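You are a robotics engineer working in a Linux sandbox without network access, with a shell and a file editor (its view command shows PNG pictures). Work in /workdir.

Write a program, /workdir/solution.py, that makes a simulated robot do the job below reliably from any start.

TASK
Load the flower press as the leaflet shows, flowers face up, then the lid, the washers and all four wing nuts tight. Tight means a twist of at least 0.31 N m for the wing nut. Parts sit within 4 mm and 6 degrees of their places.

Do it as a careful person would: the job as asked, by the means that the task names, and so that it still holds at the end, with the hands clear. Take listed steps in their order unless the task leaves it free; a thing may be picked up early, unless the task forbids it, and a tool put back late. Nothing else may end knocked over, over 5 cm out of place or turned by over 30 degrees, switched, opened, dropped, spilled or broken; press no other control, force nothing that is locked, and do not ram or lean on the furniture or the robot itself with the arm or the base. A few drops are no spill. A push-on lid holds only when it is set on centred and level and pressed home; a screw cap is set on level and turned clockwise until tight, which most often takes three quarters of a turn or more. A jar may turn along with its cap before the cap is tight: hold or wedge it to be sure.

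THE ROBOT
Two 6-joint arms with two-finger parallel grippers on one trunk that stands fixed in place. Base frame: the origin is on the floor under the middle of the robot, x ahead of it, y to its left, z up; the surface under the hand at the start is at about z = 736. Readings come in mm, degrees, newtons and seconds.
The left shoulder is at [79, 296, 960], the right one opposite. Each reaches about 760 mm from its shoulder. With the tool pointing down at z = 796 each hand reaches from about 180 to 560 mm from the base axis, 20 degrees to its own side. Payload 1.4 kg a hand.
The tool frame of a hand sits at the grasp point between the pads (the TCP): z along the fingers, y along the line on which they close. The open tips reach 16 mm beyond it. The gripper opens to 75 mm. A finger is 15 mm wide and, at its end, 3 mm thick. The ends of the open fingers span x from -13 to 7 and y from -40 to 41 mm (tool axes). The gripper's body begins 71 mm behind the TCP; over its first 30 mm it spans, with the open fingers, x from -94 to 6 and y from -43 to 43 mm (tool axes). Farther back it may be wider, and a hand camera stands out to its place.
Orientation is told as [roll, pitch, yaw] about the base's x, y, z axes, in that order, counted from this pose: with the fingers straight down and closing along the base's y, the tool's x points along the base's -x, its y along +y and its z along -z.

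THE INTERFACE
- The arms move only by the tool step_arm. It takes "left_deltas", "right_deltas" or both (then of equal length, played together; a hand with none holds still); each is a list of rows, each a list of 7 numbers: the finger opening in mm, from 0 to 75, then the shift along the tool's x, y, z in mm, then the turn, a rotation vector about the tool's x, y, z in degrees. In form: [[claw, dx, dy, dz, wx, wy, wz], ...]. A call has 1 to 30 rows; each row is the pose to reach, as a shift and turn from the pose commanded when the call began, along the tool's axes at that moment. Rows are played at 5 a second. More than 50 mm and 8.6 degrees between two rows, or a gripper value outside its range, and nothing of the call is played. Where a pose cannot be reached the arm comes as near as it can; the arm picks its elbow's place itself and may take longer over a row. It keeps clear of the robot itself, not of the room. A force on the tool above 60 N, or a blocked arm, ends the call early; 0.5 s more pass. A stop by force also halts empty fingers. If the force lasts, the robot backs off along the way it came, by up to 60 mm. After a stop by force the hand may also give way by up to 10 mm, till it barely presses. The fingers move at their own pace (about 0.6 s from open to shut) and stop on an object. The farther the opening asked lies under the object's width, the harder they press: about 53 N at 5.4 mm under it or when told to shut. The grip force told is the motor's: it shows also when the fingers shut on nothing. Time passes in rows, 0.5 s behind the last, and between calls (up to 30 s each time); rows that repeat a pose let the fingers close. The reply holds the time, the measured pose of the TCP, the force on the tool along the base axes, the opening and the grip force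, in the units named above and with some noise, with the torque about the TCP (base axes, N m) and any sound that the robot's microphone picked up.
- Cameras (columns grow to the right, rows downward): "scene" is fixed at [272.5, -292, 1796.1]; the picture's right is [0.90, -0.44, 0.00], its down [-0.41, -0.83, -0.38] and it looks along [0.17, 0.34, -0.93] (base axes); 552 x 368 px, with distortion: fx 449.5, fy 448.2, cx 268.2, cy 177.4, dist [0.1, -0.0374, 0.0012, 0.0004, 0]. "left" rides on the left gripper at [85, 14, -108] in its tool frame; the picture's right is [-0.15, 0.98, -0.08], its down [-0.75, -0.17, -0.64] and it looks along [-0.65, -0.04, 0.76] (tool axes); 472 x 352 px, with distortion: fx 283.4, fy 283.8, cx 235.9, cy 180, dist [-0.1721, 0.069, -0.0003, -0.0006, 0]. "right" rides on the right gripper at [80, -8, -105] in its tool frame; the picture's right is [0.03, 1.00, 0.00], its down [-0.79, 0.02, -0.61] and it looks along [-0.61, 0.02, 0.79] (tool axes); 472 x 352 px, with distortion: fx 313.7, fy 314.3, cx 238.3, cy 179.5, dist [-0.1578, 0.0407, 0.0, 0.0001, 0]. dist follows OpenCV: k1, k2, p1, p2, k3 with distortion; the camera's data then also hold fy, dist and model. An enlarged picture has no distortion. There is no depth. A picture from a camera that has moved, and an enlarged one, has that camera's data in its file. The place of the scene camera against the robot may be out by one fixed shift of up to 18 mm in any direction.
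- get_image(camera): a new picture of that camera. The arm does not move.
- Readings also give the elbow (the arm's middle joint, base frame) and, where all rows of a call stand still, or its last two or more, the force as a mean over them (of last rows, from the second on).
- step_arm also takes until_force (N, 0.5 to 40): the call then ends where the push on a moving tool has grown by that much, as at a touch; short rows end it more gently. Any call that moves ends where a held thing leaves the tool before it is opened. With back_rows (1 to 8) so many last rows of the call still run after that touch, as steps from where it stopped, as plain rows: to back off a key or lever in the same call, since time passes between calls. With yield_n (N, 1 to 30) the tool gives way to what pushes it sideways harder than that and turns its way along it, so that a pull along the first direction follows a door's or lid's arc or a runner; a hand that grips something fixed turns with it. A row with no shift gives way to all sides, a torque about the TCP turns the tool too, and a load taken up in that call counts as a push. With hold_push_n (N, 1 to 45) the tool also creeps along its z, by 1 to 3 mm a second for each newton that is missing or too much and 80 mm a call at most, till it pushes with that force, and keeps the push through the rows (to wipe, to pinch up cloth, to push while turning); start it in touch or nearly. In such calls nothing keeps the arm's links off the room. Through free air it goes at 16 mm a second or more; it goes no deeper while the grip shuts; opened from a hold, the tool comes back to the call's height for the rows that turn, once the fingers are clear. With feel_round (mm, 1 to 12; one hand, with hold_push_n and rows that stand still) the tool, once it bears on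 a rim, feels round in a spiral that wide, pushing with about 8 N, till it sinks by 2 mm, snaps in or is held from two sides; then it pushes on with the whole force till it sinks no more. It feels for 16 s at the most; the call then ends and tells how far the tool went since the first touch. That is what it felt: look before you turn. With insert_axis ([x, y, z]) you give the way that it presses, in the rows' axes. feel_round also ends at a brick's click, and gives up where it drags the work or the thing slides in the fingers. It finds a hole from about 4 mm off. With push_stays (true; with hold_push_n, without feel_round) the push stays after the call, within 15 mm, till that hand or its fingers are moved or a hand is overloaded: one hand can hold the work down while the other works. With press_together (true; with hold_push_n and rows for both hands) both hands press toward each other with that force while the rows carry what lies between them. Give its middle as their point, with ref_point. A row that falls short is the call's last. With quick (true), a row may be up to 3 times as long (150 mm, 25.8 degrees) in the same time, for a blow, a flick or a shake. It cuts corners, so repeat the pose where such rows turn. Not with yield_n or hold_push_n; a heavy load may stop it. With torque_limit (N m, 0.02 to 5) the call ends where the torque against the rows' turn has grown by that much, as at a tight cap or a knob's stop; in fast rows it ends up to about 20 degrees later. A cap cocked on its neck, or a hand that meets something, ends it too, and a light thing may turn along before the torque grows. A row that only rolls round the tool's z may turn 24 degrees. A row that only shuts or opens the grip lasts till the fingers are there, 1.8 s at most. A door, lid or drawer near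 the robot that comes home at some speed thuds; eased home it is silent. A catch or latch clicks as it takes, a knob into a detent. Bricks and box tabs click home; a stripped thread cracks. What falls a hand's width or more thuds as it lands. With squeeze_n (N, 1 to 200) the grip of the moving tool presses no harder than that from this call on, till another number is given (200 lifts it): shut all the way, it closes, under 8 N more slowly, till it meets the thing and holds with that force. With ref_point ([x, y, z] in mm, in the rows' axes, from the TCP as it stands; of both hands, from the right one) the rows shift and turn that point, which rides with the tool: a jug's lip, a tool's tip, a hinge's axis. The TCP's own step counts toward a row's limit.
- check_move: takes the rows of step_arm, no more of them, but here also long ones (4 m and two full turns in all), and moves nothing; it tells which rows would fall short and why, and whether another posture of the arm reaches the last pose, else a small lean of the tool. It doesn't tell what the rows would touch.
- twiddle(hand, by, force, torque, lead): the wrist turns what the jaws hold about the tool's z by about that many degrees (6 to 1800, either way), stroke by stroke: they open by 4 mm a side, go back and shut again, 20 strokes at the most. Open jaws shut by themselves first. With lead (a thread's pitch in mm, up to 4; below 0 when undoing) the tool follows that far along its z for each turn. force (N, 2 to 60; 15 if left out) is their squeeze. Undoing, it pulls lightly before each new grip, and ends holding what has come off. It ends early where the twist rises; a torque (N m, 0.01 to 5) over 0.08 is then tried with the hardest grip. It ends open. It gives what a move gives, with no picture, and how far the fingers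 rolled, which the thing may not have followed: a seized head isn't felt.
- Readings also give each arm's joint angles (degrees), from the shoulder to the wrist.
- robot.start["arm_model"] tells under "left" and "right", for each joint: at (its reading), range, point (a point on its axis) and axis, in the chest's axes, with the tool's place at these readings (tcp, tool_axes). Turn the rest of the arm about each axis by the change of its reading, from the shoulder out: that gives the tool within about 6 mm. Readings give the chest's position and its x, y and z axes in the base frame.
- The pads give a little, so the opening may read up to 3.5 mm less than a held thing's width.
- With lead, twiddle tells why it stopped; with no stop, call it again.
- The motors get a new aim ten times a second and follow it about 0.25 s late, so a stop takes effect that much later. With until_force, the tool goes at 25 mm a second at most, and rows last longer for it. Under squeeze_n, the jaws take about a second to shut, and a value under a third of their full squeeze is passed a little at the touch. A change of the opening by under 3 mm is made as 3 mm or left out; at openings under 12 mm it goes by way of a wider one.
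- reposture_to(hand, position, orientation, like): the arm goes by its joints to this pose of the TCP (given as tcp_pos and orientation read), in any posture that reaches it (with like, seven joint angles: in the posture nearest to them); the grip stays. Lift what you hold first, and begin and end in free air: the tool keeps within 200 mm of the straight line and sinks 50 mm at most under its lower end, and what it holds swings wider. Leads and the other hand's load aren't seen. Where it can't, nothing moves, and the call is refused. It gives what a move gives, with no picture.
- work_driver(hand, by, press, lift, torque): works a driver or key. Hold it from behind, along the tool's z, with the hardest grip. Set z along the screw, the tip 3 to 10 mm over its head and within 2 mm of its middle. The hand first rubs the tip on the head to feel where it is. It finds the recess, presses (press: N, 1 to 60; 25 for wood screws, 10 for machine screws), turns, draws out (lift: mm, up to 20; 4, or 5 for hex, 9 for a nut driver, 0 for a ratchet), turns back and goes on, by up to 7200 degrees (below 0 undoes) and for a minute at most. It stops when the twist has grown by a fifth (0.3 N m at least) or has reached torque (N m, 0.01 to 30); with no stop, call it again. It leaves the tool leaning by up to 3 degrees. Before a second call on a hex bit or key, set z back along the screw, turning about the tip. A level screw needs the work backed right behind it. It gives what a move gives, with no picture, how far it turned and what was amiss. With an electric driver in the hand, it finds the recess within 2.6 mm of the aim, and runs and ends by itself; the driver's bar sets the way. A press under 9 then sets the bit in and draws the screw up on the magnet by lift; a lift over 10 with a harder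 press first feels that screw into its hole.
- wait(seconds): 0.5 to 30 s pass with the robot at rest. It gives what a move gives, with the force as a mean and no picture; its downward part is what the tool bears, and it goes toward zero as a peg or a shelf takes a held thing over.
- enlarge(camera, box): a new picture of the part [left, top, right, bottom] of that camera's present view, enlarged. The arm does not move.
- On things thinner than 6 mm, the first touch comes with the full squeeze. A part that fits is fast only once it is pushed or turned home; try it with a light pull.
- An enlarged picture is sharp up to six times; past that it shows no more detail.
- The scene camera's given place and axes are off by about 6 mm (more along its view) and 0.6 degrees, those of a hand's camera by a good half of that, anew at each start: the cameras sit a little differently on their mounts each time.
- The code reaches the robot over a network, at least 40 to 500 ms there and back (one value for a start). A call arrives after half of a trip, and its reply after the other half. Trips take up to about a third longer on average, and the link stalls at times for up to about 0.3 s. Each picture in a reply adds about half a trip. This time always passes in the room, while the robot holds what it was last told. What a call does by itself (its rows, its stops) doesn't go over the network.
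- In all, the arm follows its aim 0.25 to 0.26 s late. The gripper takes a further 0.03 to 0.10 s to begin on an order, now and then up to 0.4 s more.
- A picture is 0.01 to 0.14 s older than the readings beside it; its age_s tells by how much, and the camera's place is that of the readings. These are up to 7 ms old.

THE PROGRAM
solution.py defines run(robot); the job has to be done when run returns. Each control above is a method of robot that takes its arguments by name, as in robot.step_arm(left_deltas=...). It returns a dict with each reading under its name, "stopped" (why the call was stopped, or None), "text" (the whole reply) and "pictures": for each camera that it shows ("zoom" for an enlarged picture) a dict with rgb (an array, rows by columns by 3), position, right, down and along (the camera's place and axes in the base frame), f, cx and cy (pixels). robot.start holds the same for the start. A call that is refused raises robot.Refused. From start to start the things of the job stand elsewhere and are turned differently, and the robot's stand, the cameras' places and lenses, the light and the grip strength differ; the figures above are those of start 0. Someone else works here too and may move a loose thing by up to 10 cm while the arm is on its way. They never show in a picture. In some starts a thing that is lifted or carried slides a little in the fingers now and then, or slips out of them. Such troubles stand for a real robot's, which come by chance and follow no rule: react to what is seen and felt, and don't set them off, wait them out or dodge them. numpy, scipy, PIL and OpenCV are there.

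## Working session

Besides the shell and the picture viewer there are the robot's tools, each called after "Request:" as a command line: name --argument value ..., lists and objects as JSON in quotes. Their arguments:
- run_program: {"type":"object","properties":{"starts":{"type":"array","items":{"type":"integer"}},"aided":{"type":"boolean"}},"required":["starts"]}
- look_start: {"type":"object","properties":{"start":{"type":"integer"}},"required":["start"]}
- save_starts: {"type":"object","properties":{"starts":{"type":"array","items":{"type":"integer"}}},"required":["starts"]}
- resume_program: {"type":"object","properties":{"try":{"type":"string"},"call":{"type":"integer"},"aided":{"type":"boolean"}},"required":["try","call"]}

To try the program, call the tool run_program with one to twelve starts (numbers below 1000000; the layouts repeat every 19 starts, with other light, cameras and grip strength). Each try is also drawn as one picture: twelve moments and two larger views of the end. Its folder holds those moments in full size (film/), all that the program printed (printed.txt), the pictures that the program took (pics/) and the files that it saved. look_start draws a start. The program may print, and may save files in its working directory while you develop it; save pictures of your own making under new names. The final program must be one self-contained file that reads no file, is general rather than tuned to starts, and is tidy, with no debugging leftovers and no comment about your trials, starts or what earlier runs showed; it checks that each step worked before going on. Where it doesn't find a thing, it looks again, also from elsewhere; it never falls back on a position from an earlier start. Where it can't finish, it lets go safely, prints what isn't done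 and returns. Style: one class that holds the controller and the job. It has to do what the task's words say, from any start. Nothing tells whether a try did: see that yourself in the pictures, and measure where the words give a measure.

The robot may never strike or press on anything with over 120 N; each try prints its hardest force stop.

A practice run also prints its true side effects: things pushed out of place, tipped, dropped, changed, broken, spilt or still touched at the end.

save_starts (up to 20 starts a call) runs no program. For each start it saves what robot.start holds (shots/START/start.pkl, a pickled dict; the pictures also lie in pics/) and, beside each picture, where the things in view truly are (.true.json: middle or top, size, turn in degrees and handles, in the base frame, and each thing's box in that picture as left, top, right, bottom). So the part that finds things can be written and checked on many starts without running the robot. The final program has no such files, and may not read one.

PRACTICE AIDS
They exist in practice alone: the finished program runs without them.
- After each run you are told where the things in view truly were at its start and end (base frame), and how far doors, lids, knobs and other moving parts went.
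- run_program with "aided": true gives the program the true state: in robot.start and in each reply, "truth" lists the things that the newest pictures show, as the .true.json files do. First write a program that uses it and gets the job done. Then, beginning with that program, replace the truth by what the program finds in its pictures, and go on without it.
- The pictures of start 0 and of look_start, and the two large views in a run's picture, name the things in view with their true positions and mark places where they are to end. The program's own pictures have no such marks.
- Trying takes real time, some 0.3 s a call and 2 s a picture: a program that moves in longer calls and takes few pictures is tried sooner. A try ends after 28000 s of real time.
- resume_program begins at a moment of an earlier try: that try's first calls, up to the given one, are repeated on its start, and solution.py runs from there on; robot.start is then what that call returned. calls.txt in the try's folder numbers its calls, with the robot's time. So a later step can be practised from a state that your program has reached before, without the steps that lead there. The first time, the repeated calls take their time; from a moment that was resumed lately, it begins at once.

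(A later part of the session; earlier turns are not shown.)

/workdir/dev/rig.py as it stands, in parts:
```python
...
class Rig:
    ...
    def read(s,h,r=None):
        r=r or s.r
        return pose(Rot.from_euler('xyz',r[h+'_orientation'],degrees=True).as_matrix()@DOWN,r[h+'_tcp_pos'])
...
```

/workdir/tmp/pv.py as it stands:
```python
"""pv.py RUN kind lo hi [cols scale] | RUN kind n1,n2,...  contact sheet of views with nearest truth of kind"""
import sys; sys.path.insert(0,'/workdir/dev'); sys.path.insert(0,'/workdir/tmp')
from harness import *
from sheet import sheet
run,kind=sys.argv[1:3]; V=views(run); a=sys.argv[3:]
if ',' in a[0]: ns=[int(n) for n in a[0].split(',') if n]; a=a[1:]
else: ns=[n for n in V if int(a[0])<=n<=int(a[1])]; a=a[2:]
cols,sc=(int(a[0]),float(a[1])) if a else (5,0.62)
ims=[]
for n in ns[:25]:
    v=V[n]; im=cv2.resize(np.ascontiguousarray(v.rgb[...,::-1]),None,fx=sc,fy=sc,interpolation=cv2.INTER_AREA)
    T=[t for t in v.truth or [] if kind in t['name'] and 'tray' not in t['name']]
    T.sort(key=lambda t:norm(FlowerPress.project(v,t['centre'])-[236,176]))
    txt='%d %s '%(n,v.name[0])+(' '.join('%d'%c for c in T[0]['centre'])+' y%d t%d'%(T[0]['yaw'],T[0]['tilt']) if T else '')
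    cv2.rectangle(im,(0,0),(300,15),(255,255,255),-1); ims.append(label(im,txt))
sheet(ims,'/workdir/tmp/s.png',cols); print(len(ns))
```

View /workdir/tmp/s.png

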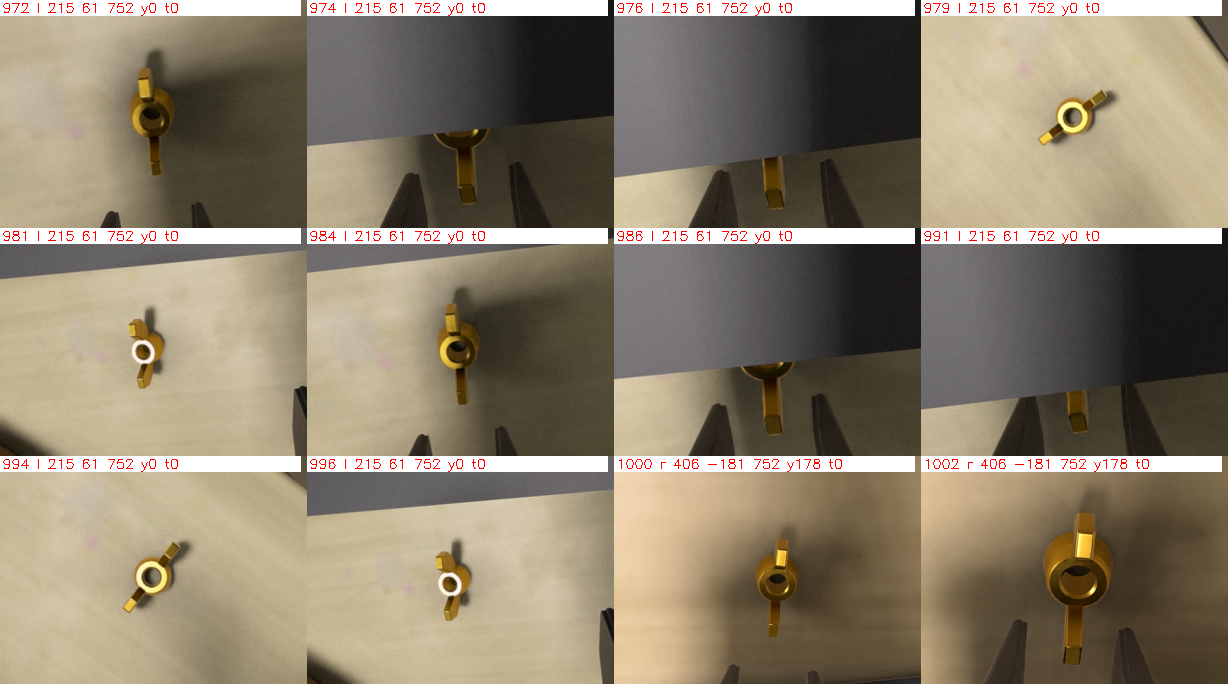

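```bash
cd /workdir && grep -n -B4 -A28 '699 step_arm' runs/033_start32/log.txt | cut -c1-170; python3 tmp/pv.py 033_start32 fern 690 712 4 0.65; grep -n -B6 -A3 '663 step_arm' runs/033_start33/log.txt | cut -c1-200; cat src/30_camera.py
```

```text
251-   settled [-0.53  0.12 -0.53  0.05  0.22  0.09] [  4.62  28.12 122.41  29.7   97.39 101.91]
252-   settled [-0.63 -0.4  -0.49  0.05  0.22  0.08] [  4.62  28.12 122.41  29.7   97.39 101.91]
253-  seized 46.0 [-0.16  0.18  0.49 -0.05 -0.22 -0.38]
254-   held 0.96 1 [-0.01 -0.02  0.02  0.26 -0.    0.02] 46.0
255:  [699 step_arm] ['stopped in row 26 (left hand): the held thing left the tool; the commanded pose is now the measured one']
256-   spot base 0.22 0.70 [336.18  30.39 773.89] 55 0
257-   support 0.57
258-  sits False [ 1.86  0.74 -0.24 -0.62  1.58  0.07]
259-   support 0.54
260-  sits False [-0.98  3.48  0.07  0.06 -0.95  0.25]
261-   support 0.47
262-  sits False [-0.6   1.9   0.   -0.34 -2.2   0.2 ]
263-   spot card 0.57 0.57 [336.42  43.92 777.82] 73 0
264-   spot card 0.43 0.51 [333.42  32.23 777.7 ] 73 0
265-   spot card 0.37 0.47 [328.12  13.79 777.71] 73 0
266-   spot card 0.33 0.49 [342.99  10.02 777.71] 55 0
267-   spot card 0.33 0.41 [324.51   2.9  777.72] 76 0
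268-   spot card 0.32 0.52 [358.56  32.43 777.68] 54 0
269-   spot card 0.42 0.44 [339.23  31.65 777.74] 66 0
270-   spot card 0.41 0.47 [345.52  43.86 777.75] 66 0
271-   spot card 0.35 0.41 [333.31  18.28 777.71] 65 0
272-   spot card 0.35 0.33 [298.77  36.29 759.15] 70 0
273-   spot card 0.34 0.45 [302.43  39.18 777.67] 53 0
274-   spot card 0.32 0.33 [293.46  43.34 774.  ] 69 0
275-   spot card 0.38 0.27 [ 610.12 -142.86  755.13] 71 0
276-   spot card 0.38 0.26 [ 614.47 -129.41  755.12] 72 0
277-   spot card 0.38 0.79 [ 603.55 -137.18  755.09] 87 0
278-   spot card 0.21 0.75 [ 603.5  -145.3   754.97] 87 0
279-   spot card 0.20 0.24 [ 617.39 -118.05  755.07] 73 0
280-   spot card 0.16 0.49 [ 600.52 -144.05  755.1 ] 91 0
281-   spot card 0.37 0.78 [ 600.68 -144.8   755.12] 87 0
282-   spot card 0.26 0.42 [ 617.39 -127.96  755.13] 72 0
283-   spot card 0.25 0.42 [ 608.2  -157.33  755.11] 72 0
8
233-grasp lid [ 632.64 -293.51  772.2 ] ('right', [(0, 0, 17), 315, 0, 32, 0], 50, '9.6')
234-   spot lid 0.46 0.78 [ 635.76 -292.74  772.2 ] 16 2
235-   settled [-0.35 -0.51 -0.59 -0.21 -0.27 -0.11] [  3.64  62.3   56.01  34.01 107.79  32.88]
236-   settled [-0.52 -0.52 -0.39 -0.21 -0.27 -0.05] [  3.64  62.3   56.01  34.01 107.79  32.88]
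237-  seized 24.1 [0.43 0.27 0.42 0.2  0.26 0.09]
238-   held 0.94 1 [ 0.5   0.58 -2.79 -0.87  1.89  0.67] 24.1
239:  [663 step_arm] ["right hand out of reach, approached as far as the arm can: row 20 (row 20: the arm would meet the robot's body; short by 7.0 mm and 0.0 degrees)"]
240-  [667 step_arm] ["right hand out of reach, approached as far as the arm can: row 2 (row 2: the arm would meet the robot's body; short by 10.0 mm and 0.0 degrees)"]
241-   spot base 0.30 0.88 [354.58 -32.85 778.5 ] -142 0
242-   held 0.92 1 [-0.12  0.09 -0.04 -0.09 -0.04 -0.1 ] 24.1
    # ------------------------------------------------------------------ pictures

    @staticmethod
    def camera_pose(picture):
        axes = np.array([picture["right"], picture["down"], picture["along"]]).T
        return pose(rot(rotvec(axes)), picture["position"])

    def look(self, arm=None, points=None):
        """An undistorted picture from a hand or the scene camera, enlarged to frame the points."""
        name = arm.name if arm else "scene"
        lens = self.lenses[name]
        tool = self.hand(arm) if arm else None
        frame = tool @ arm.mount if arm else self.scene_pose
        size = np.array(lens["rgb"].shape[1::-1])
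        low, high = np.zeros(2), size
        if points is not None:
            seen = apply(inverse(frame), points)
            flat = np.clip(seen[:, :2] / np.maximum(seen[:, 2:], 10), -1.1, 1.1)
            square = (flat ** 2).sum(1, keepdims=True)
            pixels = flat * (1 + lens["dist"][0] * square + lens["dist"][1] * square ** 2) * lens["f"]
            pixels = np.clip(pixels + [lens["cx"], lens["cy"]], 0, size)
            span = size * np.clip((np.ptp(pixels, axis=0) / size).max(), 1 / 6, 1)
            low = np.clip((pixels.min(0) + pixels.max(0) - span) / 2, 0, size - span)
            high = low + span
        box = [int(round(edge)) for edge in (*low, *high)]
        picture = self.call("enlarge", camera=name, box=box)["pictures"]["zoom"]
        return Record(rgb=np.asarray(picture["rgb"]), f=picture["f"], frame=frame, tool=tool, name=name,
                      centre=np.array([picture["cx"], picture["cy"]]),
                      angles=self.link_angles(arm) if arm else None, opening=self.opening(arm) if arm else None)

    @staticmethod
    def around(place, radius):
        """Points that span a ball."""
        return np.asarray(place, float) + radius * np.vstack([np.eye(3), -np.eye(3)])

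    @staticmethod
    def project(view, points):
        seen = (np.asarray(points, float) - view.frame[:3, 3]) @ view.frame[:3, :3]
        return seen[..., :2] / np.maximum(seen[..., 2:], 1.0) * view.f + view.centre

    @staticmethod
    def rays(view, pixels):
        flat = (np.asarray(pixels, float) - view.centre) / view.f
        return flat @ view.frame[:3, :2].T + view.frame[:3, 2]

    def lift(self, view, pixels, height):
        """The points at a height that these pixels show."""
        rays = self.rays(view, pixels)
        return view.frame[:3, 3] + rays * (height - view.frame[2, 3]) / rays[..., 2:]

    @staticmethod
    def rectify(view, plane, shape, pitch, image=None):
        """The picture as it lies on a plane: rows along the plane's x, columns along its y."""
        seen = inverse(view.frame) @ plane
        lens = np.array([[view.f, 0, view.centre[0]], [0, view.f, view.centre[1]], [0, 0, 1]])
        warp = lens @ np.c_[seen[:3, 1] * pitch, seen[:3, 0] * pitch, seen[:3, 3]]
        flat = cv2.warpPerspective(view.rgb if image is None else image, warp, tuple(shape[::-1]),
                                   flags=cv2.INTER_LINEAR | cv2.WARP_INVERSE_MAP)
        rows, columns = np.ogrid[:shape[0], :shape[1]]
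        flat[warp[2, 0] * columns + warp[2, 1] * rows + warp[2, 2] <= 0] = 0
        return flat

    def tone(self, view):
        """Redness and blueness against the bare table, and the logarithm of the brightness."""
        if not hasattr(view, "tone"):
            red, green, blue = np.log(view.rgb.astype(np.float32) + 10).transpose(2, 0, 1)
            view.tone = np.dstack([red - green, blue - green, (red + green + blue) / 3])
        return view.tone - self.table_tone.get(view.name, 0)

    def peer(self, arm, place, distance, yaw=None, slant=0):
        """Puts a hand's camera so far from a place, as steeply above it as the arm allows."""
        spot = apply(arm.mount, distance * unit(np.array([0, -0.25, 1])))
        hinge = unit(np.cross(place - arm.shoulder, UP))
        choices = []
        for tilt, turn in product(range(slant, 75, 6), range(-180, 180, 15)):
            tool = pose(rot(hinge * tilt), place) @ self.aimed([0, 0, 0], turn, -24, point=spot)
            q, room = self.solve(arm, tool)
            points = apply(tool, self.hand_points(75))
            if room > 4 and points[:, 2].min() > self.table + 100 and np.abs(points[:, 1]).max() < 600:
                wrong_way = 0 if yaw is None else abs(wrap(turn - yaw, 180))
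                choices.append((tilt + wrong_way + 0.04 * np.abs(q - arm.q).sum() - 0.3 * min(room, 20), tool))
        return bool(choices) and self.travel(arm, min(choices, key=lambda choice: choice[0])[1], claw=75)
```

View /workdir/tmp/s.png

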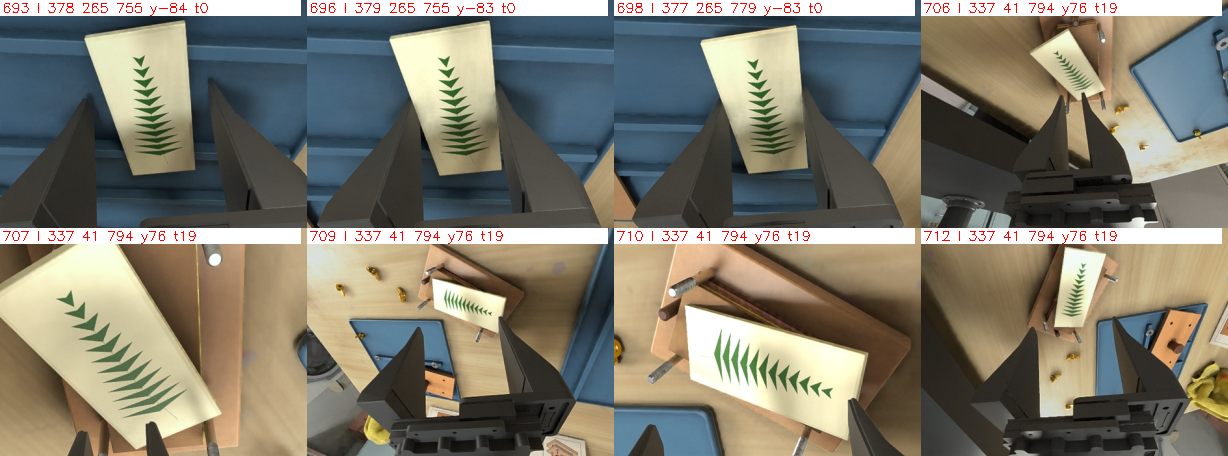

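```bash
cd /workdir && cat > tmp/s1.py <<'E'
import sys,re,glob
for r in sys.argv[1:]:
    L=open(f'{r}/log.txt').read().split('\n'); out=[]; last=0; ev=[]
    for l in L:
        if l.startswith('CK'):
            w=l.split(); n=int(w[-3]); name=w[-4][:4]
            s=''.join(ev); s=re.sub(r'(.)\1{3,}',lambda m:'%s*%d '%(m[1],len(m[0])),s)
            if name not in('run_','tigh'): out.append('%s:%d%s'%(name,n-last,'('+s+')' if s not in('','gzGG','gzG') else ''))
            last=n; ev=[]
        elif l.startswith('grasp'): ev.append('N' if l.endswith('None') else 'g')
        elif l.startswith('  seized'): ev.append('z')
        elif l.startswith('  gate'): ev.append('G')
        elif l.startswith('  berth'): ev.append('b')
        elif l.startswith('draw'): ev.append('d')
        elif 'left the tool' in l: ev.append('!DROP!')
        elif 'sits False' in l: ev.append('x')
    print(r[5:],' '.join(out))
E
python3 tmp/s1.py runs/033_*; grep -c 'left the tool' runs/02[389]_*/log.txt | grep -v ':0'
```

```text
033_start21 cali:92 get_:84 fail:115(gzgzgzgz)
033_start23 cali:92 get_:84 arra:110(gzgzbgz) spac:63 dais:70 spac:67 pans:55 spac:50 fern:53 spac:77 load:29(gz) lid:324(gzG*8 gzG) wash:80 wash:38 wash:40 wash:39 clos:1 nut:36 nut:35 nut:99(gzbgzbgzG) nut:75(gzbgzG) fast:1
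033_start24 cali:92 get_:86 arra:106(gzgzbgz) spac:58 dais:59 spac:59 pans:62 spac:69 fern:56 spac:53 load:26(gz) lid:43 wash:81 wash:35 wash:42 wash:40 clos:1 nut:78(gggzG) nut:39 nut:135(g*20 dggzG) fail:237(g*10 NNNg*7 dg*10 N*5 g*6 dg)
033_start26 cali:92 get_:84 arra:96(gzgzbgz) spac:67 dais:97(gzGGG) spac:51 pans:127(gzGGG) spac:70 fern:54 spac:209(gzG*6 ) load:29(gz) lid:69 wash:78 wash:43 wash:45 wash:45 clos:1 nut:52 nut:37 nut:49 nut:39 fast:1
033_start30 cali:92 get_:110 arra:67(gzgz) spac:57 dais:55 spac:52 pans:81(gzGGG) spac:49 fern:63 spac:53 load:30(gz) lid:47 wash:77 wash:38 wash:35 wash:42 clos:1 nut:44 nut:55 nut:61 nut:44 fast:1
033_start31 cali:92 get_:86 arra:86(gzgzbgz) spac:49 dais:52(NgzGG) spac:49 pans:51 spac:47 fern:47 spac:48 load:25(gz) lid:42 wash:74 wash:39 wash:36 wash:42 clos:1 nut:40 nut:35 nut:39 nut:43 fast:1
033_start32 cali:92 get_:84 arra:133(gzgzgzNNgz) spac:56(ggzGG) dais:74(ggzGG) spac:79(g*4 zGG) pans:98(ggzGGG) spac:60(gzGGG) fail:540(ggz!DROP!xxx)
033_start33 cali:92 get_:84 arra:67(gzgz) spac:50 dais:58 spac:60 fern:50 spac:51 pans:54 spac:49 load:31(gz) lid:56 wash:149 wash:36 wash:44 wash:85(NNNg*8 NdgzG) clos:1 nut:39 nut:61(gzbgzG) nut:81(gzbgzbgzG) nut:115(NNNg*8 NdgzbgzbgzG) fast:1
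033_start34 cali:92 get_:84 arra:99(gzgzbgz) spac:55 dais:60 spac:53 fern:54 spac:52 pans:50 spac:59 load:26(gz) lid:58 wash:84 wash:40 wash:42 wash:38 clos:1 nut:40 nut:41 nut:52 nut:44 fast:1
033_start35 cali:92 get_:90 arra:93(gzgzbgz) spac:69 dais:69 spac:70 fern:56 spac:61 pans:49 spac:359(gzG*4 gzGG) load:28(gz) lid:56 wash:76 wash:36 wash:44 wash:37 clos:1 nut:36 nut:33 nut:46 nut:36 fast:1
033_start36 cali:92 get_:84 arra:147(gzgzbN*17 dgzbggz) spac:53 dais:54 spac:60 fern:45 spac:47 pans:48 spac:51 load:27(gz) lid:48 wash:83 wash:36 wash:41 wash:84(gzG*4 ) clos:1 nut:161(NNg*5 N*9 g*4 dgNg*4 N*11 gggdgzbNg*4 N*11 gggdgzbgzG) nut:122(gzbgzbgzbgzG) nut:101 nut:86 fast:1
033_start37 cali:92 get_:94 arra:99(gzgzbgz) spac:60(NgzGG) dais:65 spac:53 fern:49 spac:51 pans:57 spac:64 load:29(gz) lid:113(gzGGG) wash:83 wash:36 wash:54 wash:44 clos:1 nut:38 nut:32 nut:47 nut:56 fast:1
runs/023_start0/log.txt:1
runs/028_start0/log.txt:1
runs/028_start2/log.txt:1
runs/029_start14/log.txt:3
runs/029_start7/log.txt:1
```

```bash
cd /workdir && for r in 028_start0 028_start2 029_start14 029_start7; do grep -E '^grasp|seized|left the tool' runs/$r/log.txt | grep -B2 'left the tool' | cut -c1-110; done; echo; awk '/^CK STEP load/{n=1} /^CK lid/{n=0} n' runs/033_start23/log.txt | grep -v 'held\|settled' | cut -c1-130 | awk 'NR<28 || /gate|grasp|stirred|sits/' | head -70
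```

```text
grasp lid [ 602.57 -119.17  766.57] ('right', [(0, 0, 17), 270, 0, 32, 0], 50, '8.8')
  seized 24.9 [-0.18 -0.11 -0.22  0.17 -0.36  0.14]
  [631 step_arm] ['stopped in row 7 (right hand): the held thing left the tool; the commanded pose is now the 
grasp nut [ 341.07 -379.64  744.29] ('right', [(0, 0, 13), 90, 0, 45, 0], 45, '7.0')
  seized 31.5 [-1.56 -0.4   0.34  0.37  0.61  8.32]
  [983 step_arm] ['stopped in row 10 (right hand): the held thing left the tool; the commanded pose is now the
grasp base [488.25 -79.87 777.94] ('right', [(52, 0, 54), 180, 0, 0, 0], 75, '3.1')
  seized 61.9 [-0.26 -0.06 -0.57  0.43  0.23 -0.04]
  [217 step_arm] ['stopped in row 26 (right hand): the held thing left the tool; the commanded pose is now the
grasp base [396.33 -43.68 777.86] ('right', [(52, 0, 54), 180, 0, 0, 0], 75, '2.8')
  seized 61.9 [-0.46  0.04 -0.36  0.42  0.21 -0.3 ]
  [237 step_arm] ['stopped in row 30 (right hand): the held thing left the tool; the commanded pose is now the
grasp base [370.39 -34.33 777.81] ('right', [(52, 0, 54), 180, 0, 0, 0], 75, '2.8')
  seized 61.9 [ 0.14  0.06  0.53 -0.05 -0.16 -0.16]
  [259 step_arm] ['stopped in row 28 (right hand): the held thing left the tool; the commanded pose is now the
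grasp washer [ 602.28 -364.69  740.21] ('right', [(0, 0, -0.4), 345, 0, 24, 0], 32, '12.5')
  seized 3.8 [-3.   -1.86 -0.72 -0.85  1.07  0.5 ]
  [1168 step_arm] ['stopped in row 24 (right hand): the held thing left the tool; the commanded pose is now th

CK STEP load_cards 750 t=1142 real=1498
grasp lid [ 573.56 -181.87  775.95] ('right', [(0, 0, 17), 105, 0, 0, 0], 50, '8.2')
   spot lid 0.34 0.74 [ 571.94 -181.22  775.62] 161 4
  seized 24.8 [ 2.3   0.2   1.98  0.74  0.02 -0.26]
   bring 76.7 [ 0.17 -0.03 -0.44  0.18  0.09 -0.18] 783
   off [-0.25  0.08 -0.55  0.15  0.13 -1.3 ]
   bring 76.7 [ 0.08  0.3  -0.11  0.38  0.09  0.14] 789
   off [-0.18 -0.07 -0.21  0.36  0.03  0.29]
   bring 73.2 [ 0.07 -1.1  -2.48 -0.   -0.03 -0.02] 798
   bring 65.7 [-0.47 -1.25 -9.27 -0.18  0.01 -0.17] 800
   stirred [-0.77 -0.75 -9.68 -0.64  0.37  0.06]
  gate 0.6 -9.0 [ 1.03  0.18 27.64  0.27 -0.68 -0.52] [-1.3  -1.7   1.4  -0.04  0.05 -0.01] 804
   bring 78.7 [-0.24 -1.18  0.45 -0.67  0.07  0.04] 805
   bring 76.7 [ 0.37  0.32  0.24 -0.11 -0.27  0.09] 811
   off [-0.15  0.58  0.04 -0.12  0.1  -0.16]
   bring 76.7 [ 0.21 -0.17 -0.17 -0.28 -0.03  0.13] 815
   off [ 0.04 -0.88 -0.18 -0.26 -0.04  0.1 ]
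   bring 76.7 [-0.07 -0.11 -0.3  -0.16 -0.   -0.03] 822
   off [ 0.37  0.47 -0.26 -0.18  0.   -0.05]
   bring 76.7 [ 0.22  0.28 -0.26 -0.18  0.   -0.05] 825
   off [ 0.43  0.51 -0.33 -0.11 -0.03 -0.01]
   bring 76.7 [-0.24 -0.07 -0.23 -0.23  0.11 -0.01] 831
   off [-0.16 -0.03 -0.19 -0.26  0.11 -0.04]
   bring 73.2 [-0.07 -0.71 -2.2  -0.2  -0.1   0.13] 840
   bring 65.7 [-0.08 -0.75 -9.44 -0.2  -0.11  0.13] 842
   stirred [ 0.22 -0.67 -9.63 -0.68  0.31  0.03]
  gate 0.7 -9.0 [ 0.8   0.2  27.66  0.07 -0.68 -0.24] [-2.3  -2.6  -0.2   0.03  0.08  0.01] 846
   stirred [ 1.2  -0.98 -9.51 -0.5   0.34  0.05]
  gate 0.6 -9.0 [ 0.46  1.78 27.59  0.18 -0.67  0.01] [ 1.3   0.8   1.2  -0.06  0.07  0.01] 879
   stirred [-1.27 -0.07 -9.62 -0.52  0.51 -0.06]
  gate 0.7 -9.0 [ 1.42 -1.   27.65 -0.09 -0.45 -0.01] [-1.5  -2.2   1.4  -0.05  0.02 -0.02] 902
   stirred [ 0.46  0.31 -9.65 -0.63  0.16 -0.  ]
  gate 0.7 -9.0 [-0.1   0.65 27.74  0.03 -0.56 -0.13] [ 0.9  -0.1   1.2  -0.07  0.04 -0.03] 931
   stirred [-0.73 -1.44 -9.34 -0.55  0.16  0.04]
  gate 0.4 -9.0 [ 1.51  0.5  27.39  0.16 -0.46  0.14] [-1.6  -0.5  -0.3  -0.05  0.05  0.  ] 954
   stirred [ 2.05 -1.65 -9.77 -0.85  0.04  0.08]
  gate 0.8 -9.0 [ 0.97  2.75 27.75 -0.1  -0.7   0.06] [-0.6  -1.7   0.6   0.04  0.04 -0.01] 974
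   stirred [-2.72  0.3  -9.77 -0.56  0.28  0.03]
  gate 0.7 -9.0 [ 1.61 -2.66 27.74 -0.09 -0.46  0.12] [ 1.8   1.1   1.   -0.1   0.02 -0.05] 1004
grasp lid [ 568.76 -177.95  775.78] ('right', [(0, 0, 17), 270, 0, 24, 0], 50, '8.1')
  gate -12.3 -9.0 [-0.78 -0.34 14.73  0.39  0.44  0.13] [ 2.7   1.9  -1.6   0.    0.03  0.04] 1067
  sits True [ 1.04  0.07  0.2   0.16 -0.05 -0.15]
```

```bash
cd /workdir && wc -l src/*.py && cat src/00_head.py src/10_arm.py src/20_motion.py
```

```text
   128 src/00_head.py
   129 src/10_arm.py
   189 src/20_motion.py
    82 src/30_camera.py
   122 src/35_shapes.py
   210 src/40_calibrate.py
   174 src/50_fit.py
    46 src/52_leaflet.py
   239 src/55_find.py
   258 src/60_hands.py
   140 src/70_arrange.py
   195 src/80_load.py
   181 src/85_screw.py
    95 src/90_job.py
  2188 total
"""Loads a flower press as its leaflet shows and tightens the four wing nuts.

Lengths are in mm and angles in degrees. A pose is a 4 x 4 matrix.
"""
from contextlib import suppress
from functools import cache
from itertools import permutations, product
from types import SimpleNamespace as Record

import cv2
import numpy as np
from scipy import ndimage, sparse
from scipy.spatial import ConvexHull
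from scipy.spatial.transform import Rotation

UP = np.array([0.0, 0.0, 1.0])
DOWN = np.diag([-1.0, 1.0, -1.0])
JOINTS = [0, 1, 3, 4, 5, 6]


def rot(vector):
    """Rotation matrix of a rotation vector."""
    return cv2.Rodrigues(np.radians(np.asarray(vector, float)))[0]


def rotvec(matrix):
    """Rotation vector of a rotation matrix."""
    return np.degrees(Rotation.from_matrix(matrix[:3, :3]).as_rotvec())


def spin(angle):
    """Rotation about the vertical."""
    return rot([0, 0, angle])


def pose(rotation=None, place=(0, 0, 0)):
    result = np.eye(4)
    if rotation is not None:
        result[:3, :3] = rotation[:3, :3]
    result[:3, 3] = place
    return result


def inverse(frame):
    return pose(frame[:3, :3].T, -frame[:3, :3].T @ frame[:3, 3])


def apply(frame, points):
    return np.asarray(points, float) @ frame[:3, :3].T + frame[:3, 3]


def shifted(frame, shift):
    return pose(frame, frame[:3, 3] + shift)


def nudged(frame, change):
    """The pose after a shift and a turn about its own origin, both in the outer axes."""
    return pose(rot(change[3:6]) @ frame[:3, :3], frame[:3, 3] + change[:3])


def gap(goal, frame):
    """The change that nudges a pose to the goal."""
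    return np.r_[goal[:3, 3] - frame[:3, 3], rotvec(goal[:3, :3] @ frame[:3, :3].T)]


def bearing(vector):
    return float(np.degrees(np.arctan2(vector[1], vector[0])))


def lean(frame):
    """Angle between a pose's z and the vertical."""
    return float(np.degrees(np.arccos(np.clip(frame[2, 2], -1, 1))))


def wrap(angle, period=360):
    return (angle + period / 2) % period - period / 2


def norm(vectors):
    return np.linalg.norm(vectors, axis=-1)


def unit(vectors):
    return vectors / (norm(vectors)[..., None] + 1e-12)


def blur(image, sigma):
    return cv2.GaussianBlur(image, (0, 0), sigma)


def disc(radius):
    return cv2.getStructuringElement(cv2.MORPH_ELLIPSE, (2 * int(radius) + 1,) * 2)


def solid(points):
    """A convex part: its corners and the planes that bound it."""
    points = np.array(list(points), float)
    return Record(points=points, planes=np.unique(ConvexHull(points).equations.round(5), axis=0))


def block(length, width, low, high, x=0.0, y=0.0):
    return solid(product((x - length / 2, x + length / 2), (y - width / 2, y + width / 2), (low, high)))


def post(x, y, *profile):
    """An upright round part from pairs of radius and height."""
    angles = np.radians(np.arange(0, 360, 15))
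    return solid((x + r * np.cos(a), y + r * np.sin(a), z) for r, z in profile for a in angles)


class FlowerPress:
    """The controller and the job."""

    def __init__(self, robot):
        self.robot = robot
        self.now = robot.start
        self.lenses = robot.start["pictures"]
        self.left = self.make_arm("left", 1)
        self.right = self.make_arm("right", -1)
        self.arms = (self.left, self.right)
        self.table = 742.0
        self.table_tone = {}
        self.scale = 0.975
        self.things = []
        self.fitted = []
        self.faces = []
        self.press = self.card_tray = self.parts_tray = self.tray_home = None
        self.scene_pose = self.camera_pose(self.lenses["scene"])
    # ------------------------------------------------------------------ arm model

    PLAY = np.array([0.09, 0.03, 0.02, 0.02, 0.05, 0.04])
    STIFFNESS = np.array([1.4, 1.4, 1.4, 0.17, 0.17, 0.15])
    BULGES = [(-44, 0, -250), (7, 64, -66), (7, -64, -66), (-94, 55, -80), (-94, -55, -80), (0, 0, 0)]
    TRUNK_FRONT, FOLDED = 167.0, 157.0

    def make_arm(self, name, side):
        """Closed-form geometry from the arm's model, and the state that is kept of it."""
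        model = self.now["arm_model"][name]
        chest = np.array(self.now["chest position"]).round()
        points = np.array(model["point"])[JOINTS] + chest
        axes = np.array(model["axis"])[JOINTS]
        tool = pose(rot(rotvec(np.array(model["tool_axes"]).T)), model["tcp"] + chest)
        wrist = points[5] + axes[5] * ((points[4] - points[5]) @ axes[5])
        shoulder = np.r_[points[0, :2], points[1, 2]]
        arm = Record(
            name=name, side=side, shoulder=shoulder, range=np.array(model["range"])[JOINTS],
            links=norm(np.diff([shoulder, *points[1:4], wrist], axis=0)),
            crank=tool[:3, :3].T @ (tool[:3, 3] - wrist), zero=np.zeros(6),
            sign=np.sign([axes[0, 2], 1, 1, 1, axes[4] @ np.cross(tool[:3, 2], axes[3]),
                          -axes[5] @ tool[:3, 2]]),
            offset=np.zeros(6), foot=np.eye(4), play=np.zeros(6), kick=np.full((6, 2), 2.0),
            claw=float(self.now[name + "_opening"]), load=np.zeros(6), held=None, parked=False)
        arm.zero = np.array(model["at"])[JOINTS] - self.joints_for(arm, tool)[0]
        arm.q = self.read_joints(arm)
        arm.aim = self.chain(arm, arm.q)[0]
        arm.told_mount = inverse(arm.aim) @ self.camera_pose(self.lenses[name])
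        arm.mount = arm.told_mount
        return arm

    @staticmethod
    def chain(arm, q):
        """Tool pose, joint axes and a point on each axis."""
        angle = (q - arm.zero) * arm.sign
        facing = spin(angle[0])
        points = [arm.shoulder, arm.shoulder + facing[:, 0] * arm.links[0]]
        for k in (1, 2, 3):
            link = facing @ rot([0, angle[1:k + 1].sum() - 180, 0])
            points.append(points[-1] - link[:, 2] * arm.links[k])
        hand = link @ rot([angle[4], 0, 0]) @ spin(angle[5]) @ DOWN
        axes = np.array([UP, facing[:, 1], facing[:, 1], facing[:, 1], link[:, 0], -hand[:, 2]])
        return (pose(hand, points[-1] + hand @ arm.crank), axes * arm.sign[:, None],
                np.array(points + points[-1:]))

    @staticmethod
    def joints_for(arm, tool):
        """Joint angles for a tool pose, and how far they are from the arm's limits."""
        wrist = tool[:3, 3] - tool[:3, :3] @ arm.crank - arm.shoulder
        hand = spin(-bearing(wrist)) @ tool[:3, :3] @ DOWN
        pitch = np.arctan2(hand[0, 2], hand[2, 2])
        stub, upper, fore, last = arm.links
        out = norm(wrist[:2]) - stub + last * np.sin(pitch)
        high = wrist[2] + last * np.cos(pitch)
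        stretch = (out ** 2 + high ** 2 - upper ** 2 - fore ** 2) / (2 * upper * fore)
        elbow = np.arccos(np.clip(stretch, -1, 1))
        lean = np.arctan2(out, high) - np.arctan2(fore * np.sin(elbow), upper + fore * np.cos(elbow))
        angles = np.degrees([lean, elbow, pitch + np.pi - lean - elbow,
                             -np.arcsin(np.clip(hand[1, 2], -1, 1)), np.arctan2(hand[1, 0], hand[1, 1])])
        q = np.r_[bearing(wrist), angles] * arm.sign + arm.zero
        return q, min(*(q - arm.range[:, 0]), *(arm.range[:, 1] - q), (1 - stretch) * 100)

    @staticmethod
    def jacobian(axes, points, place):
        """Shift of a place and turn, per degree about each axis."""
        return np.vstack([np.radians(np.cross(axes, place - points)).T, axes.T])

    def joint_loads(self, arm, q):
        """Torque of the arm's own weight about each joint, in N m."""
        tool, axes, points = self.chain(arm, q)
        places = np.vstack([(points[:4] + points[1:5]) / 2, points[5], apply(tool, [-35, 0, -95])])
        weights = np.array([0, 1.4, 1.0, 0.45, 0.4, 0.6])[:, None] * 9.81e-3
        beyond = np.triu(np.ones((6, 6)))
        lever = beyond @ (weights * places) - (beyond @ weights) * points
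        return lever[:, 0] * axes[:, 1] - lever[:, 1] * axes[:, 0]

    def sag(self, arm, q):
        """How far each link hangs beyond its motor."""
        load = self.joint_loads(arm, q)
        return load * [0, 0.012, 0, 0.5, 0.4, 0] + np.tanh(20 * load) * [0, 0, 0, 0.11, 0.08, 0]

    def friction(self, arm, q):
        """Half-width and middle of the band of aims within which each joint stays put."""
        load = self.joint_loads(arm, q)
        width = [0.4, 0.5, 0.65, 0.6, 0.6, 0.63] + np.abs(load) * [0, 0.085, 0, 0.3, 0.8, 0]
        middle = -load * [0, 0.012, 0.015, 0, 0, 0] + self.effort(arm, q, arm.load)
        return width, middle

    def effort(self, arm, q, load):
        """The lead of the joints' aims with which the tool exerts a force and a torque."""
        tool, axes, points = self.chain(arm, q)
        return (np.cross(axes, tool[:3, 3] - points) @ load[:3] / 1000 + axes @ load[3:]) / self.STIFFNESS

    def read_pose(self, arm):
        turn = Rotation.from_euler("xyz", self.now[arm.name + "_orientation"], degrees=True)
        return pose(turn.as_matrix() @ DOWN, self.now[arm.name + "_tcp_pos"])

    def read_joints(self, arm):
        """Motor angles from the joint readings and the read tool pose together."""
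        q = np.array(self.now[arm.name + "_joint angles"])[JOINTS]
        tool, axes, points = self.chain(arm, q)
        trust = np.repeat([10.0, 15.0], 3)
        slope = self.jacobian(axes, points, tool[:3, 3]) * trust[:, None]
        error = gap(self.read_pose(arm), tool) * trust
        return q + np.linalg.solve(slope.T @ slope + 625 * np.eye(6), slope.T @ error)

    def link_angles(self, arm):
        return arm.q + arm.play + self.sag(arm, arm.q)

    def hand(self, arm):
        """Where the tool truly is, by the calibrated model."""
        return arm.foot @ self.chain(arm, self.link_angles(arm) + arm.offset)[0]

    def solve(self, arm, tool):
        """Motor angles that truly bring the tool to a pose, and their room to the limits."""
        q, room = self.joints_for(arm, inverse(arm.foot) @ tool)
        q = q - arm.offset - self.sag(arm, q)
        bulges = apply(tool, self.BULGES)
        before_trunk = np.where(bulges[:, 2] < 1000, bulges[:, 0] - self.TRUNK_FRONT, np.inf).min() / 3
        return q, min(room + 2, before_trunk, self.FOLDED - q[2], *(q - arm.range[:, 0]), *(arm.range[:, 1] - q))

    def opening(self, arm):
        return self.now[arm.name + "_opening"]

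    @staticmethod
    def aimed(place, yaw=0.0, pitch=0.0, roll=0.0, point=(0, 0, 0)):
        """Tool pose with its given point at a place; pitch leans the fingers away from the camera."""
        turn = spin(yaw) @ rot([0, -pitch, 0]) @ rot([roll, 0, 0]) @ DOWN
        return pose(turn, np.asarray(place, float) - turn @ point)
    # ------------------------------------------------------------------ motion

    def call(self, control, **arguments):
        """Uses one of the robot's controls and takes in its readings."""
        reply = getattr(self.robot, control)(**arguments)
        if "left_tcp_pos" in reply:
            self.now = reply
            for arm in self.arms:
                self.follow(arm, self.read_joints(arm))
        return reply

    def follow(self, arm, q):
        """Tracks on which side of its gear play each link lies."""
        arm.play = np.clip(arm.play - (q - arm.q), -self.PLAY, self.PLAY)
        arm.q = q

    @staticmethod
    def row(arm, claw, tool):
        return [claw, *gap(inverse(arm.aim) @ tool, np.eye(4)).tolist()]

    def send(self, arm, aims, claws=None, **options):
        """Plays joint aims as rows of step_arm; tells whether all were played."""
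        claws = np.clip(np.atleast_1d(arm.claw if claws is None else claws), 0, 75)
        rows = [(arm.claw, arm.aim)]
        for claw, q in zip(np.pad(claws, (0, len(aims)), "edge"), aims):
            last = rows[-1][1]
            step = gap(self.chain(arm, np.clip(q, *(arm.range + [0.3, -0.3]).T))[0], last)
            count = int(max(norm(step[:3]) / 140, norm(step[3:]) / 24)) + 1
            rows += [(float(claw), nudged(last, step * k / count)) for k in range(1, count + 1)]
            if norm(step[:3]) > 49 or norm(step[3:]) > 8.4:
                options["quick"] = True
        for first in range(1, len(rows), 30):
            batch = rows[first:first + 30]
            deltas = [self.row(arm, claw, tool) for claw, tool in batch]
            arm.claw, arm.aim = batch[-1]
            if not self.play(**{arm.name + "_deltas": deltas}, **options):
                return False
        return True

    def play(self, **arguments):
        """Calls step_arm and tells whether it went through; if not, the arms are aimed at where they are."""
        reply = self.call("step_arm", **arguments)
        astray = [arm for arm in self.arms
                  if reply["stopped"] or (" short" in reply["text"] and arm.name + "_deltas" in arguments)]
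        for arm in astray:
            arm.aim = self.read_pose(arm)
        for arm in astray:
            self.anchor(arm)
        return not astray

    def track(self, arm, path, claw=None, dwell=2, **options):
        """Follows a path of motor angles, with each aim leading by that joint's friction."""
        path = np.vstack([arm.q, path])
        pace = np.diff(path, axis=0)
        way = np.clip(pace / 0.08, -1, 1)
        way = np.vstack([way[:1] * 0.9, np.clip(way[:-1] + way[1:], -1, 1), way[-1:]])
        bands = [self.friction(arm, q) for q in path]
        aims = [q + middle + width * sense for q, (width, middle), sense in zip(path, bands, way)]
        aims += aims[-1:] * dwell + [path[-1] + bands[-1][1]]
        play = arm.play
        if not self.send(arm, aims, claw, **options):
            return False
        gone = np.cumsum(np.abs(pace) + 1e-6, axis=0)
        driven = path[1:] + (arm.q - path[-1]) * gone / gone[-1]
        arm.q, arm.play = path[0], play
        for q in driven:
            self.follow(arm, q)
        return True

    def line(self, arm, start, goal, step):
        """Link angles along a straight move, by at most so many mm a row."""
        change = gap(goal, start)
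        count = int(max(norm(change[:3]) / step, norm(change[3:]) / min(step / 2.5, 20)) + 0.999)
        return [self.solve(arm, nudged(start, change * k / count))[0] for k in range(1, count + 1)]

    @staticmethod
    def arc(start, goal, pace=1.0):
        """Motor angles along a move that is straight in the joints and eases in and out."""
        count = int(np.ceil(max(*np.abs(goal - start) / [5, 5, 6, 8, 8, 13] / pace, 1)))
        share = np.arange(1, count + 1) / count
        return list(start + np.outer(share - 0.07 * np.sin(2 * np.pi * share), goal - start))

    def drive(self, arm, path, claw=None, **options):
        """Takes the links along a path, with the motors ahead by their gears' play."""
        lead, motors = -arm.play, []
        for before, q in zip([arm.q + arm.play] + path, path):
            lead = np.clip(lead + 4 * (q - before), -self.PLAY, self.PLAY)
            motors.append(q + lead)
        return self.track(arm, motors or [arm.q], claw, **options)

    def move(self, arm, *goals, claw=None, step=20.0, **options):
        """Straight moves through the goals."""
        legs = zip([self.hand(arm), *goals], goals)
        return self.drive(arm, [q for leg in legs for q in self.line(arm, *leg, step)], claw, **options)

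    def swing(self, arm, goal, claw=None):
        return self.drive(arm, self.arc(arm.q, self.solve(arm, goal)[0]), claw)

    def raised(self, arm, tool):
        """The pose lifted clear of all things and kept within reach; what is held is carried low."""
        points = apply(tool, self.hand_points(self.opening(arm), arm.held))
        floor = np.full(len(points), self.table + (35 if arm.held else 100))
        for other in self.others(arm.held):
            top = apply(other.frame, self.corners(other))[:, 2].max()
            floor = np.maximum(floor, top + 14 - np.maximum(self.outside(other, points) - 40, 0))
        tool = shifted(tool, UP * max(0.0, (floor - points[:, 2]).max()))
        while self.solve(arm, tool)[0][2] < 12:
            tool = shifted(tool, 5 * unit((arm.shoulder - tool[:3, 3]) * [1, 1, 0]))
        return tool

    def travel(self, arm, goal, claw=None):
        """Brings a hand to a pose once the other has made room."""
        if not self.other(arm).parked:
            self.park(self.other(arm))
        return self.cross(arm, goal, claw)

    def cross(self, arm, goal, claw=None):
        """Goes up, across everything on the table and down to a pose."""
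        arm.parked = False
        start, end = self.raised(arm, self.hand(arm)), self.raised(arm, goal)
        path = self.line(arm, self.hand(arm), start, 15)
        claws = None if claw is None else [arm.claw] * len(path) + [claw]
        for q in self.arc(self.solve(arm, start)[0], self.solve(arm, end)[0], 0.6 if arm.held else 1.0):
            tool = arm.foot @ self.chain(arm, q + self.sag(arm, q) + arm.offset)[0]
            path.append(self.solve(arm, self.raised(arm, tool))[0])
        return self.drive(arm, path + self.line(arm, end, goal, 15), claws)

    def park(self, arm):
        place = [230, arm.side * 330, self.table] if arm.held else [250, arm.side * 430, 960]
        goal = self.aimed(place)
        if arm.held:
            goal = self.raised(arm, pose(spin(-bearing(-self.hand(arm)[:, 0])) @ self.hand(arm)[:3, :3], place))
        arm.parked = self.cross(arm, goal)

    def other(self, arm):
        return self.right if arm is self.left else self.left

    def anchor(self, arm):
        """Commands the pose in which the hand is, so that its aim is known exactly."""
        here = self.read_pose(arm)
        with suppress(self.robot.Refused):
            self.call("reposture_to", hand=arm.name, like=self.now[arm.name + "_joint angles"],
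                      position=self.now[arm.name + "_tcp_pos"], orientation=self.now[arm.name + "_orientation"])
            arm.aim = here

    def settle(self, arm, goal, point=(0, 0, 0), within=(0.4, 0.4, 0.6), angle=(1.0, 1.0, 0.6), tries=10):
        """Inches a point of the tool to its goal by short kicks that just overcome stiction."""
        offset = pose(None, point)
        scale = np.r_[np.broadcast_to(within, 3), np.broadcast_to(angle, 3)]
        for attempt in range(tries + 1):
            error = gap(goal @ offset, self.hand(arm) @ offset) / scale
            if np.abs(error).max() < 1 or attempt == tries:
                return np.abs(error).max() < 1
            tool, axes, points = self.chain(arm, arm.q)
            slope = self.jacobian(axes, points, apply(tool, point)) / scale[:, None]
            wanted = self.fewest_joints(slope, error)
            sense = np.sign(wanted)
            wanted = wanted + np.abs(sense) * arm.play + sense * self.PLAY
            if np.abs(wanted).max() > 1.2:
                self.track(arm, [arm.q + wanted])
                continue
            width, middle = self.friction(arm, arm.q)
            which = (np.arange(6), (sense > 0).astype(int))
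            before, rest = arm.q, arm.q + middle + wanted / 2
            kick = sense * (width * arm.kick[which] + 1.5 * np.abs(wanted))
            self.send(arm, [before + middle, before + middle + kick, rest])
            went = (arm.q - before) * sense
            short = np.abs(wanted) - went
            change = np.where(went < 0.05, np.maximum(short, 0.15), short) * np.abs(sense)
            arm.kick[which] = np.clip(arm.kick[which] + 0.9 * change / width, 1.0, 3.6)

    @staticmethod
    def fewest_joints(slope, error):
        """A joint step that removes most of an error while it stirs few and light joints."""
        cost = 0.03 + (0.07 * norm(slope.T)) ** 2
        best = (np.inf, None)
        for used in list(product((0, 1), repeat=6))[1:]:
            part = slope * used
            step = np.linalg.solve(part.T @ part + 0.2 * np.eye(6), part.T @ error)
            best = min(best, (norm(part @ step - error) ** 2 + cost @ used, step), key=lambda pair: pair[0])
        return best[1]

    def grip(self, arm, claw, rows=4, **options):
        """Moves the fingers alone."""
        width, middle = self.friction(arm, arm.q)
        rest = np.clip(self.joints_for(arm, arm.aim)[0], *(arm.q + middle + np.outer((-0.5, 0.5), width)))
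        self.send(arm, [rest] * rows, claw, **options)
        return self.opening(arm)
```

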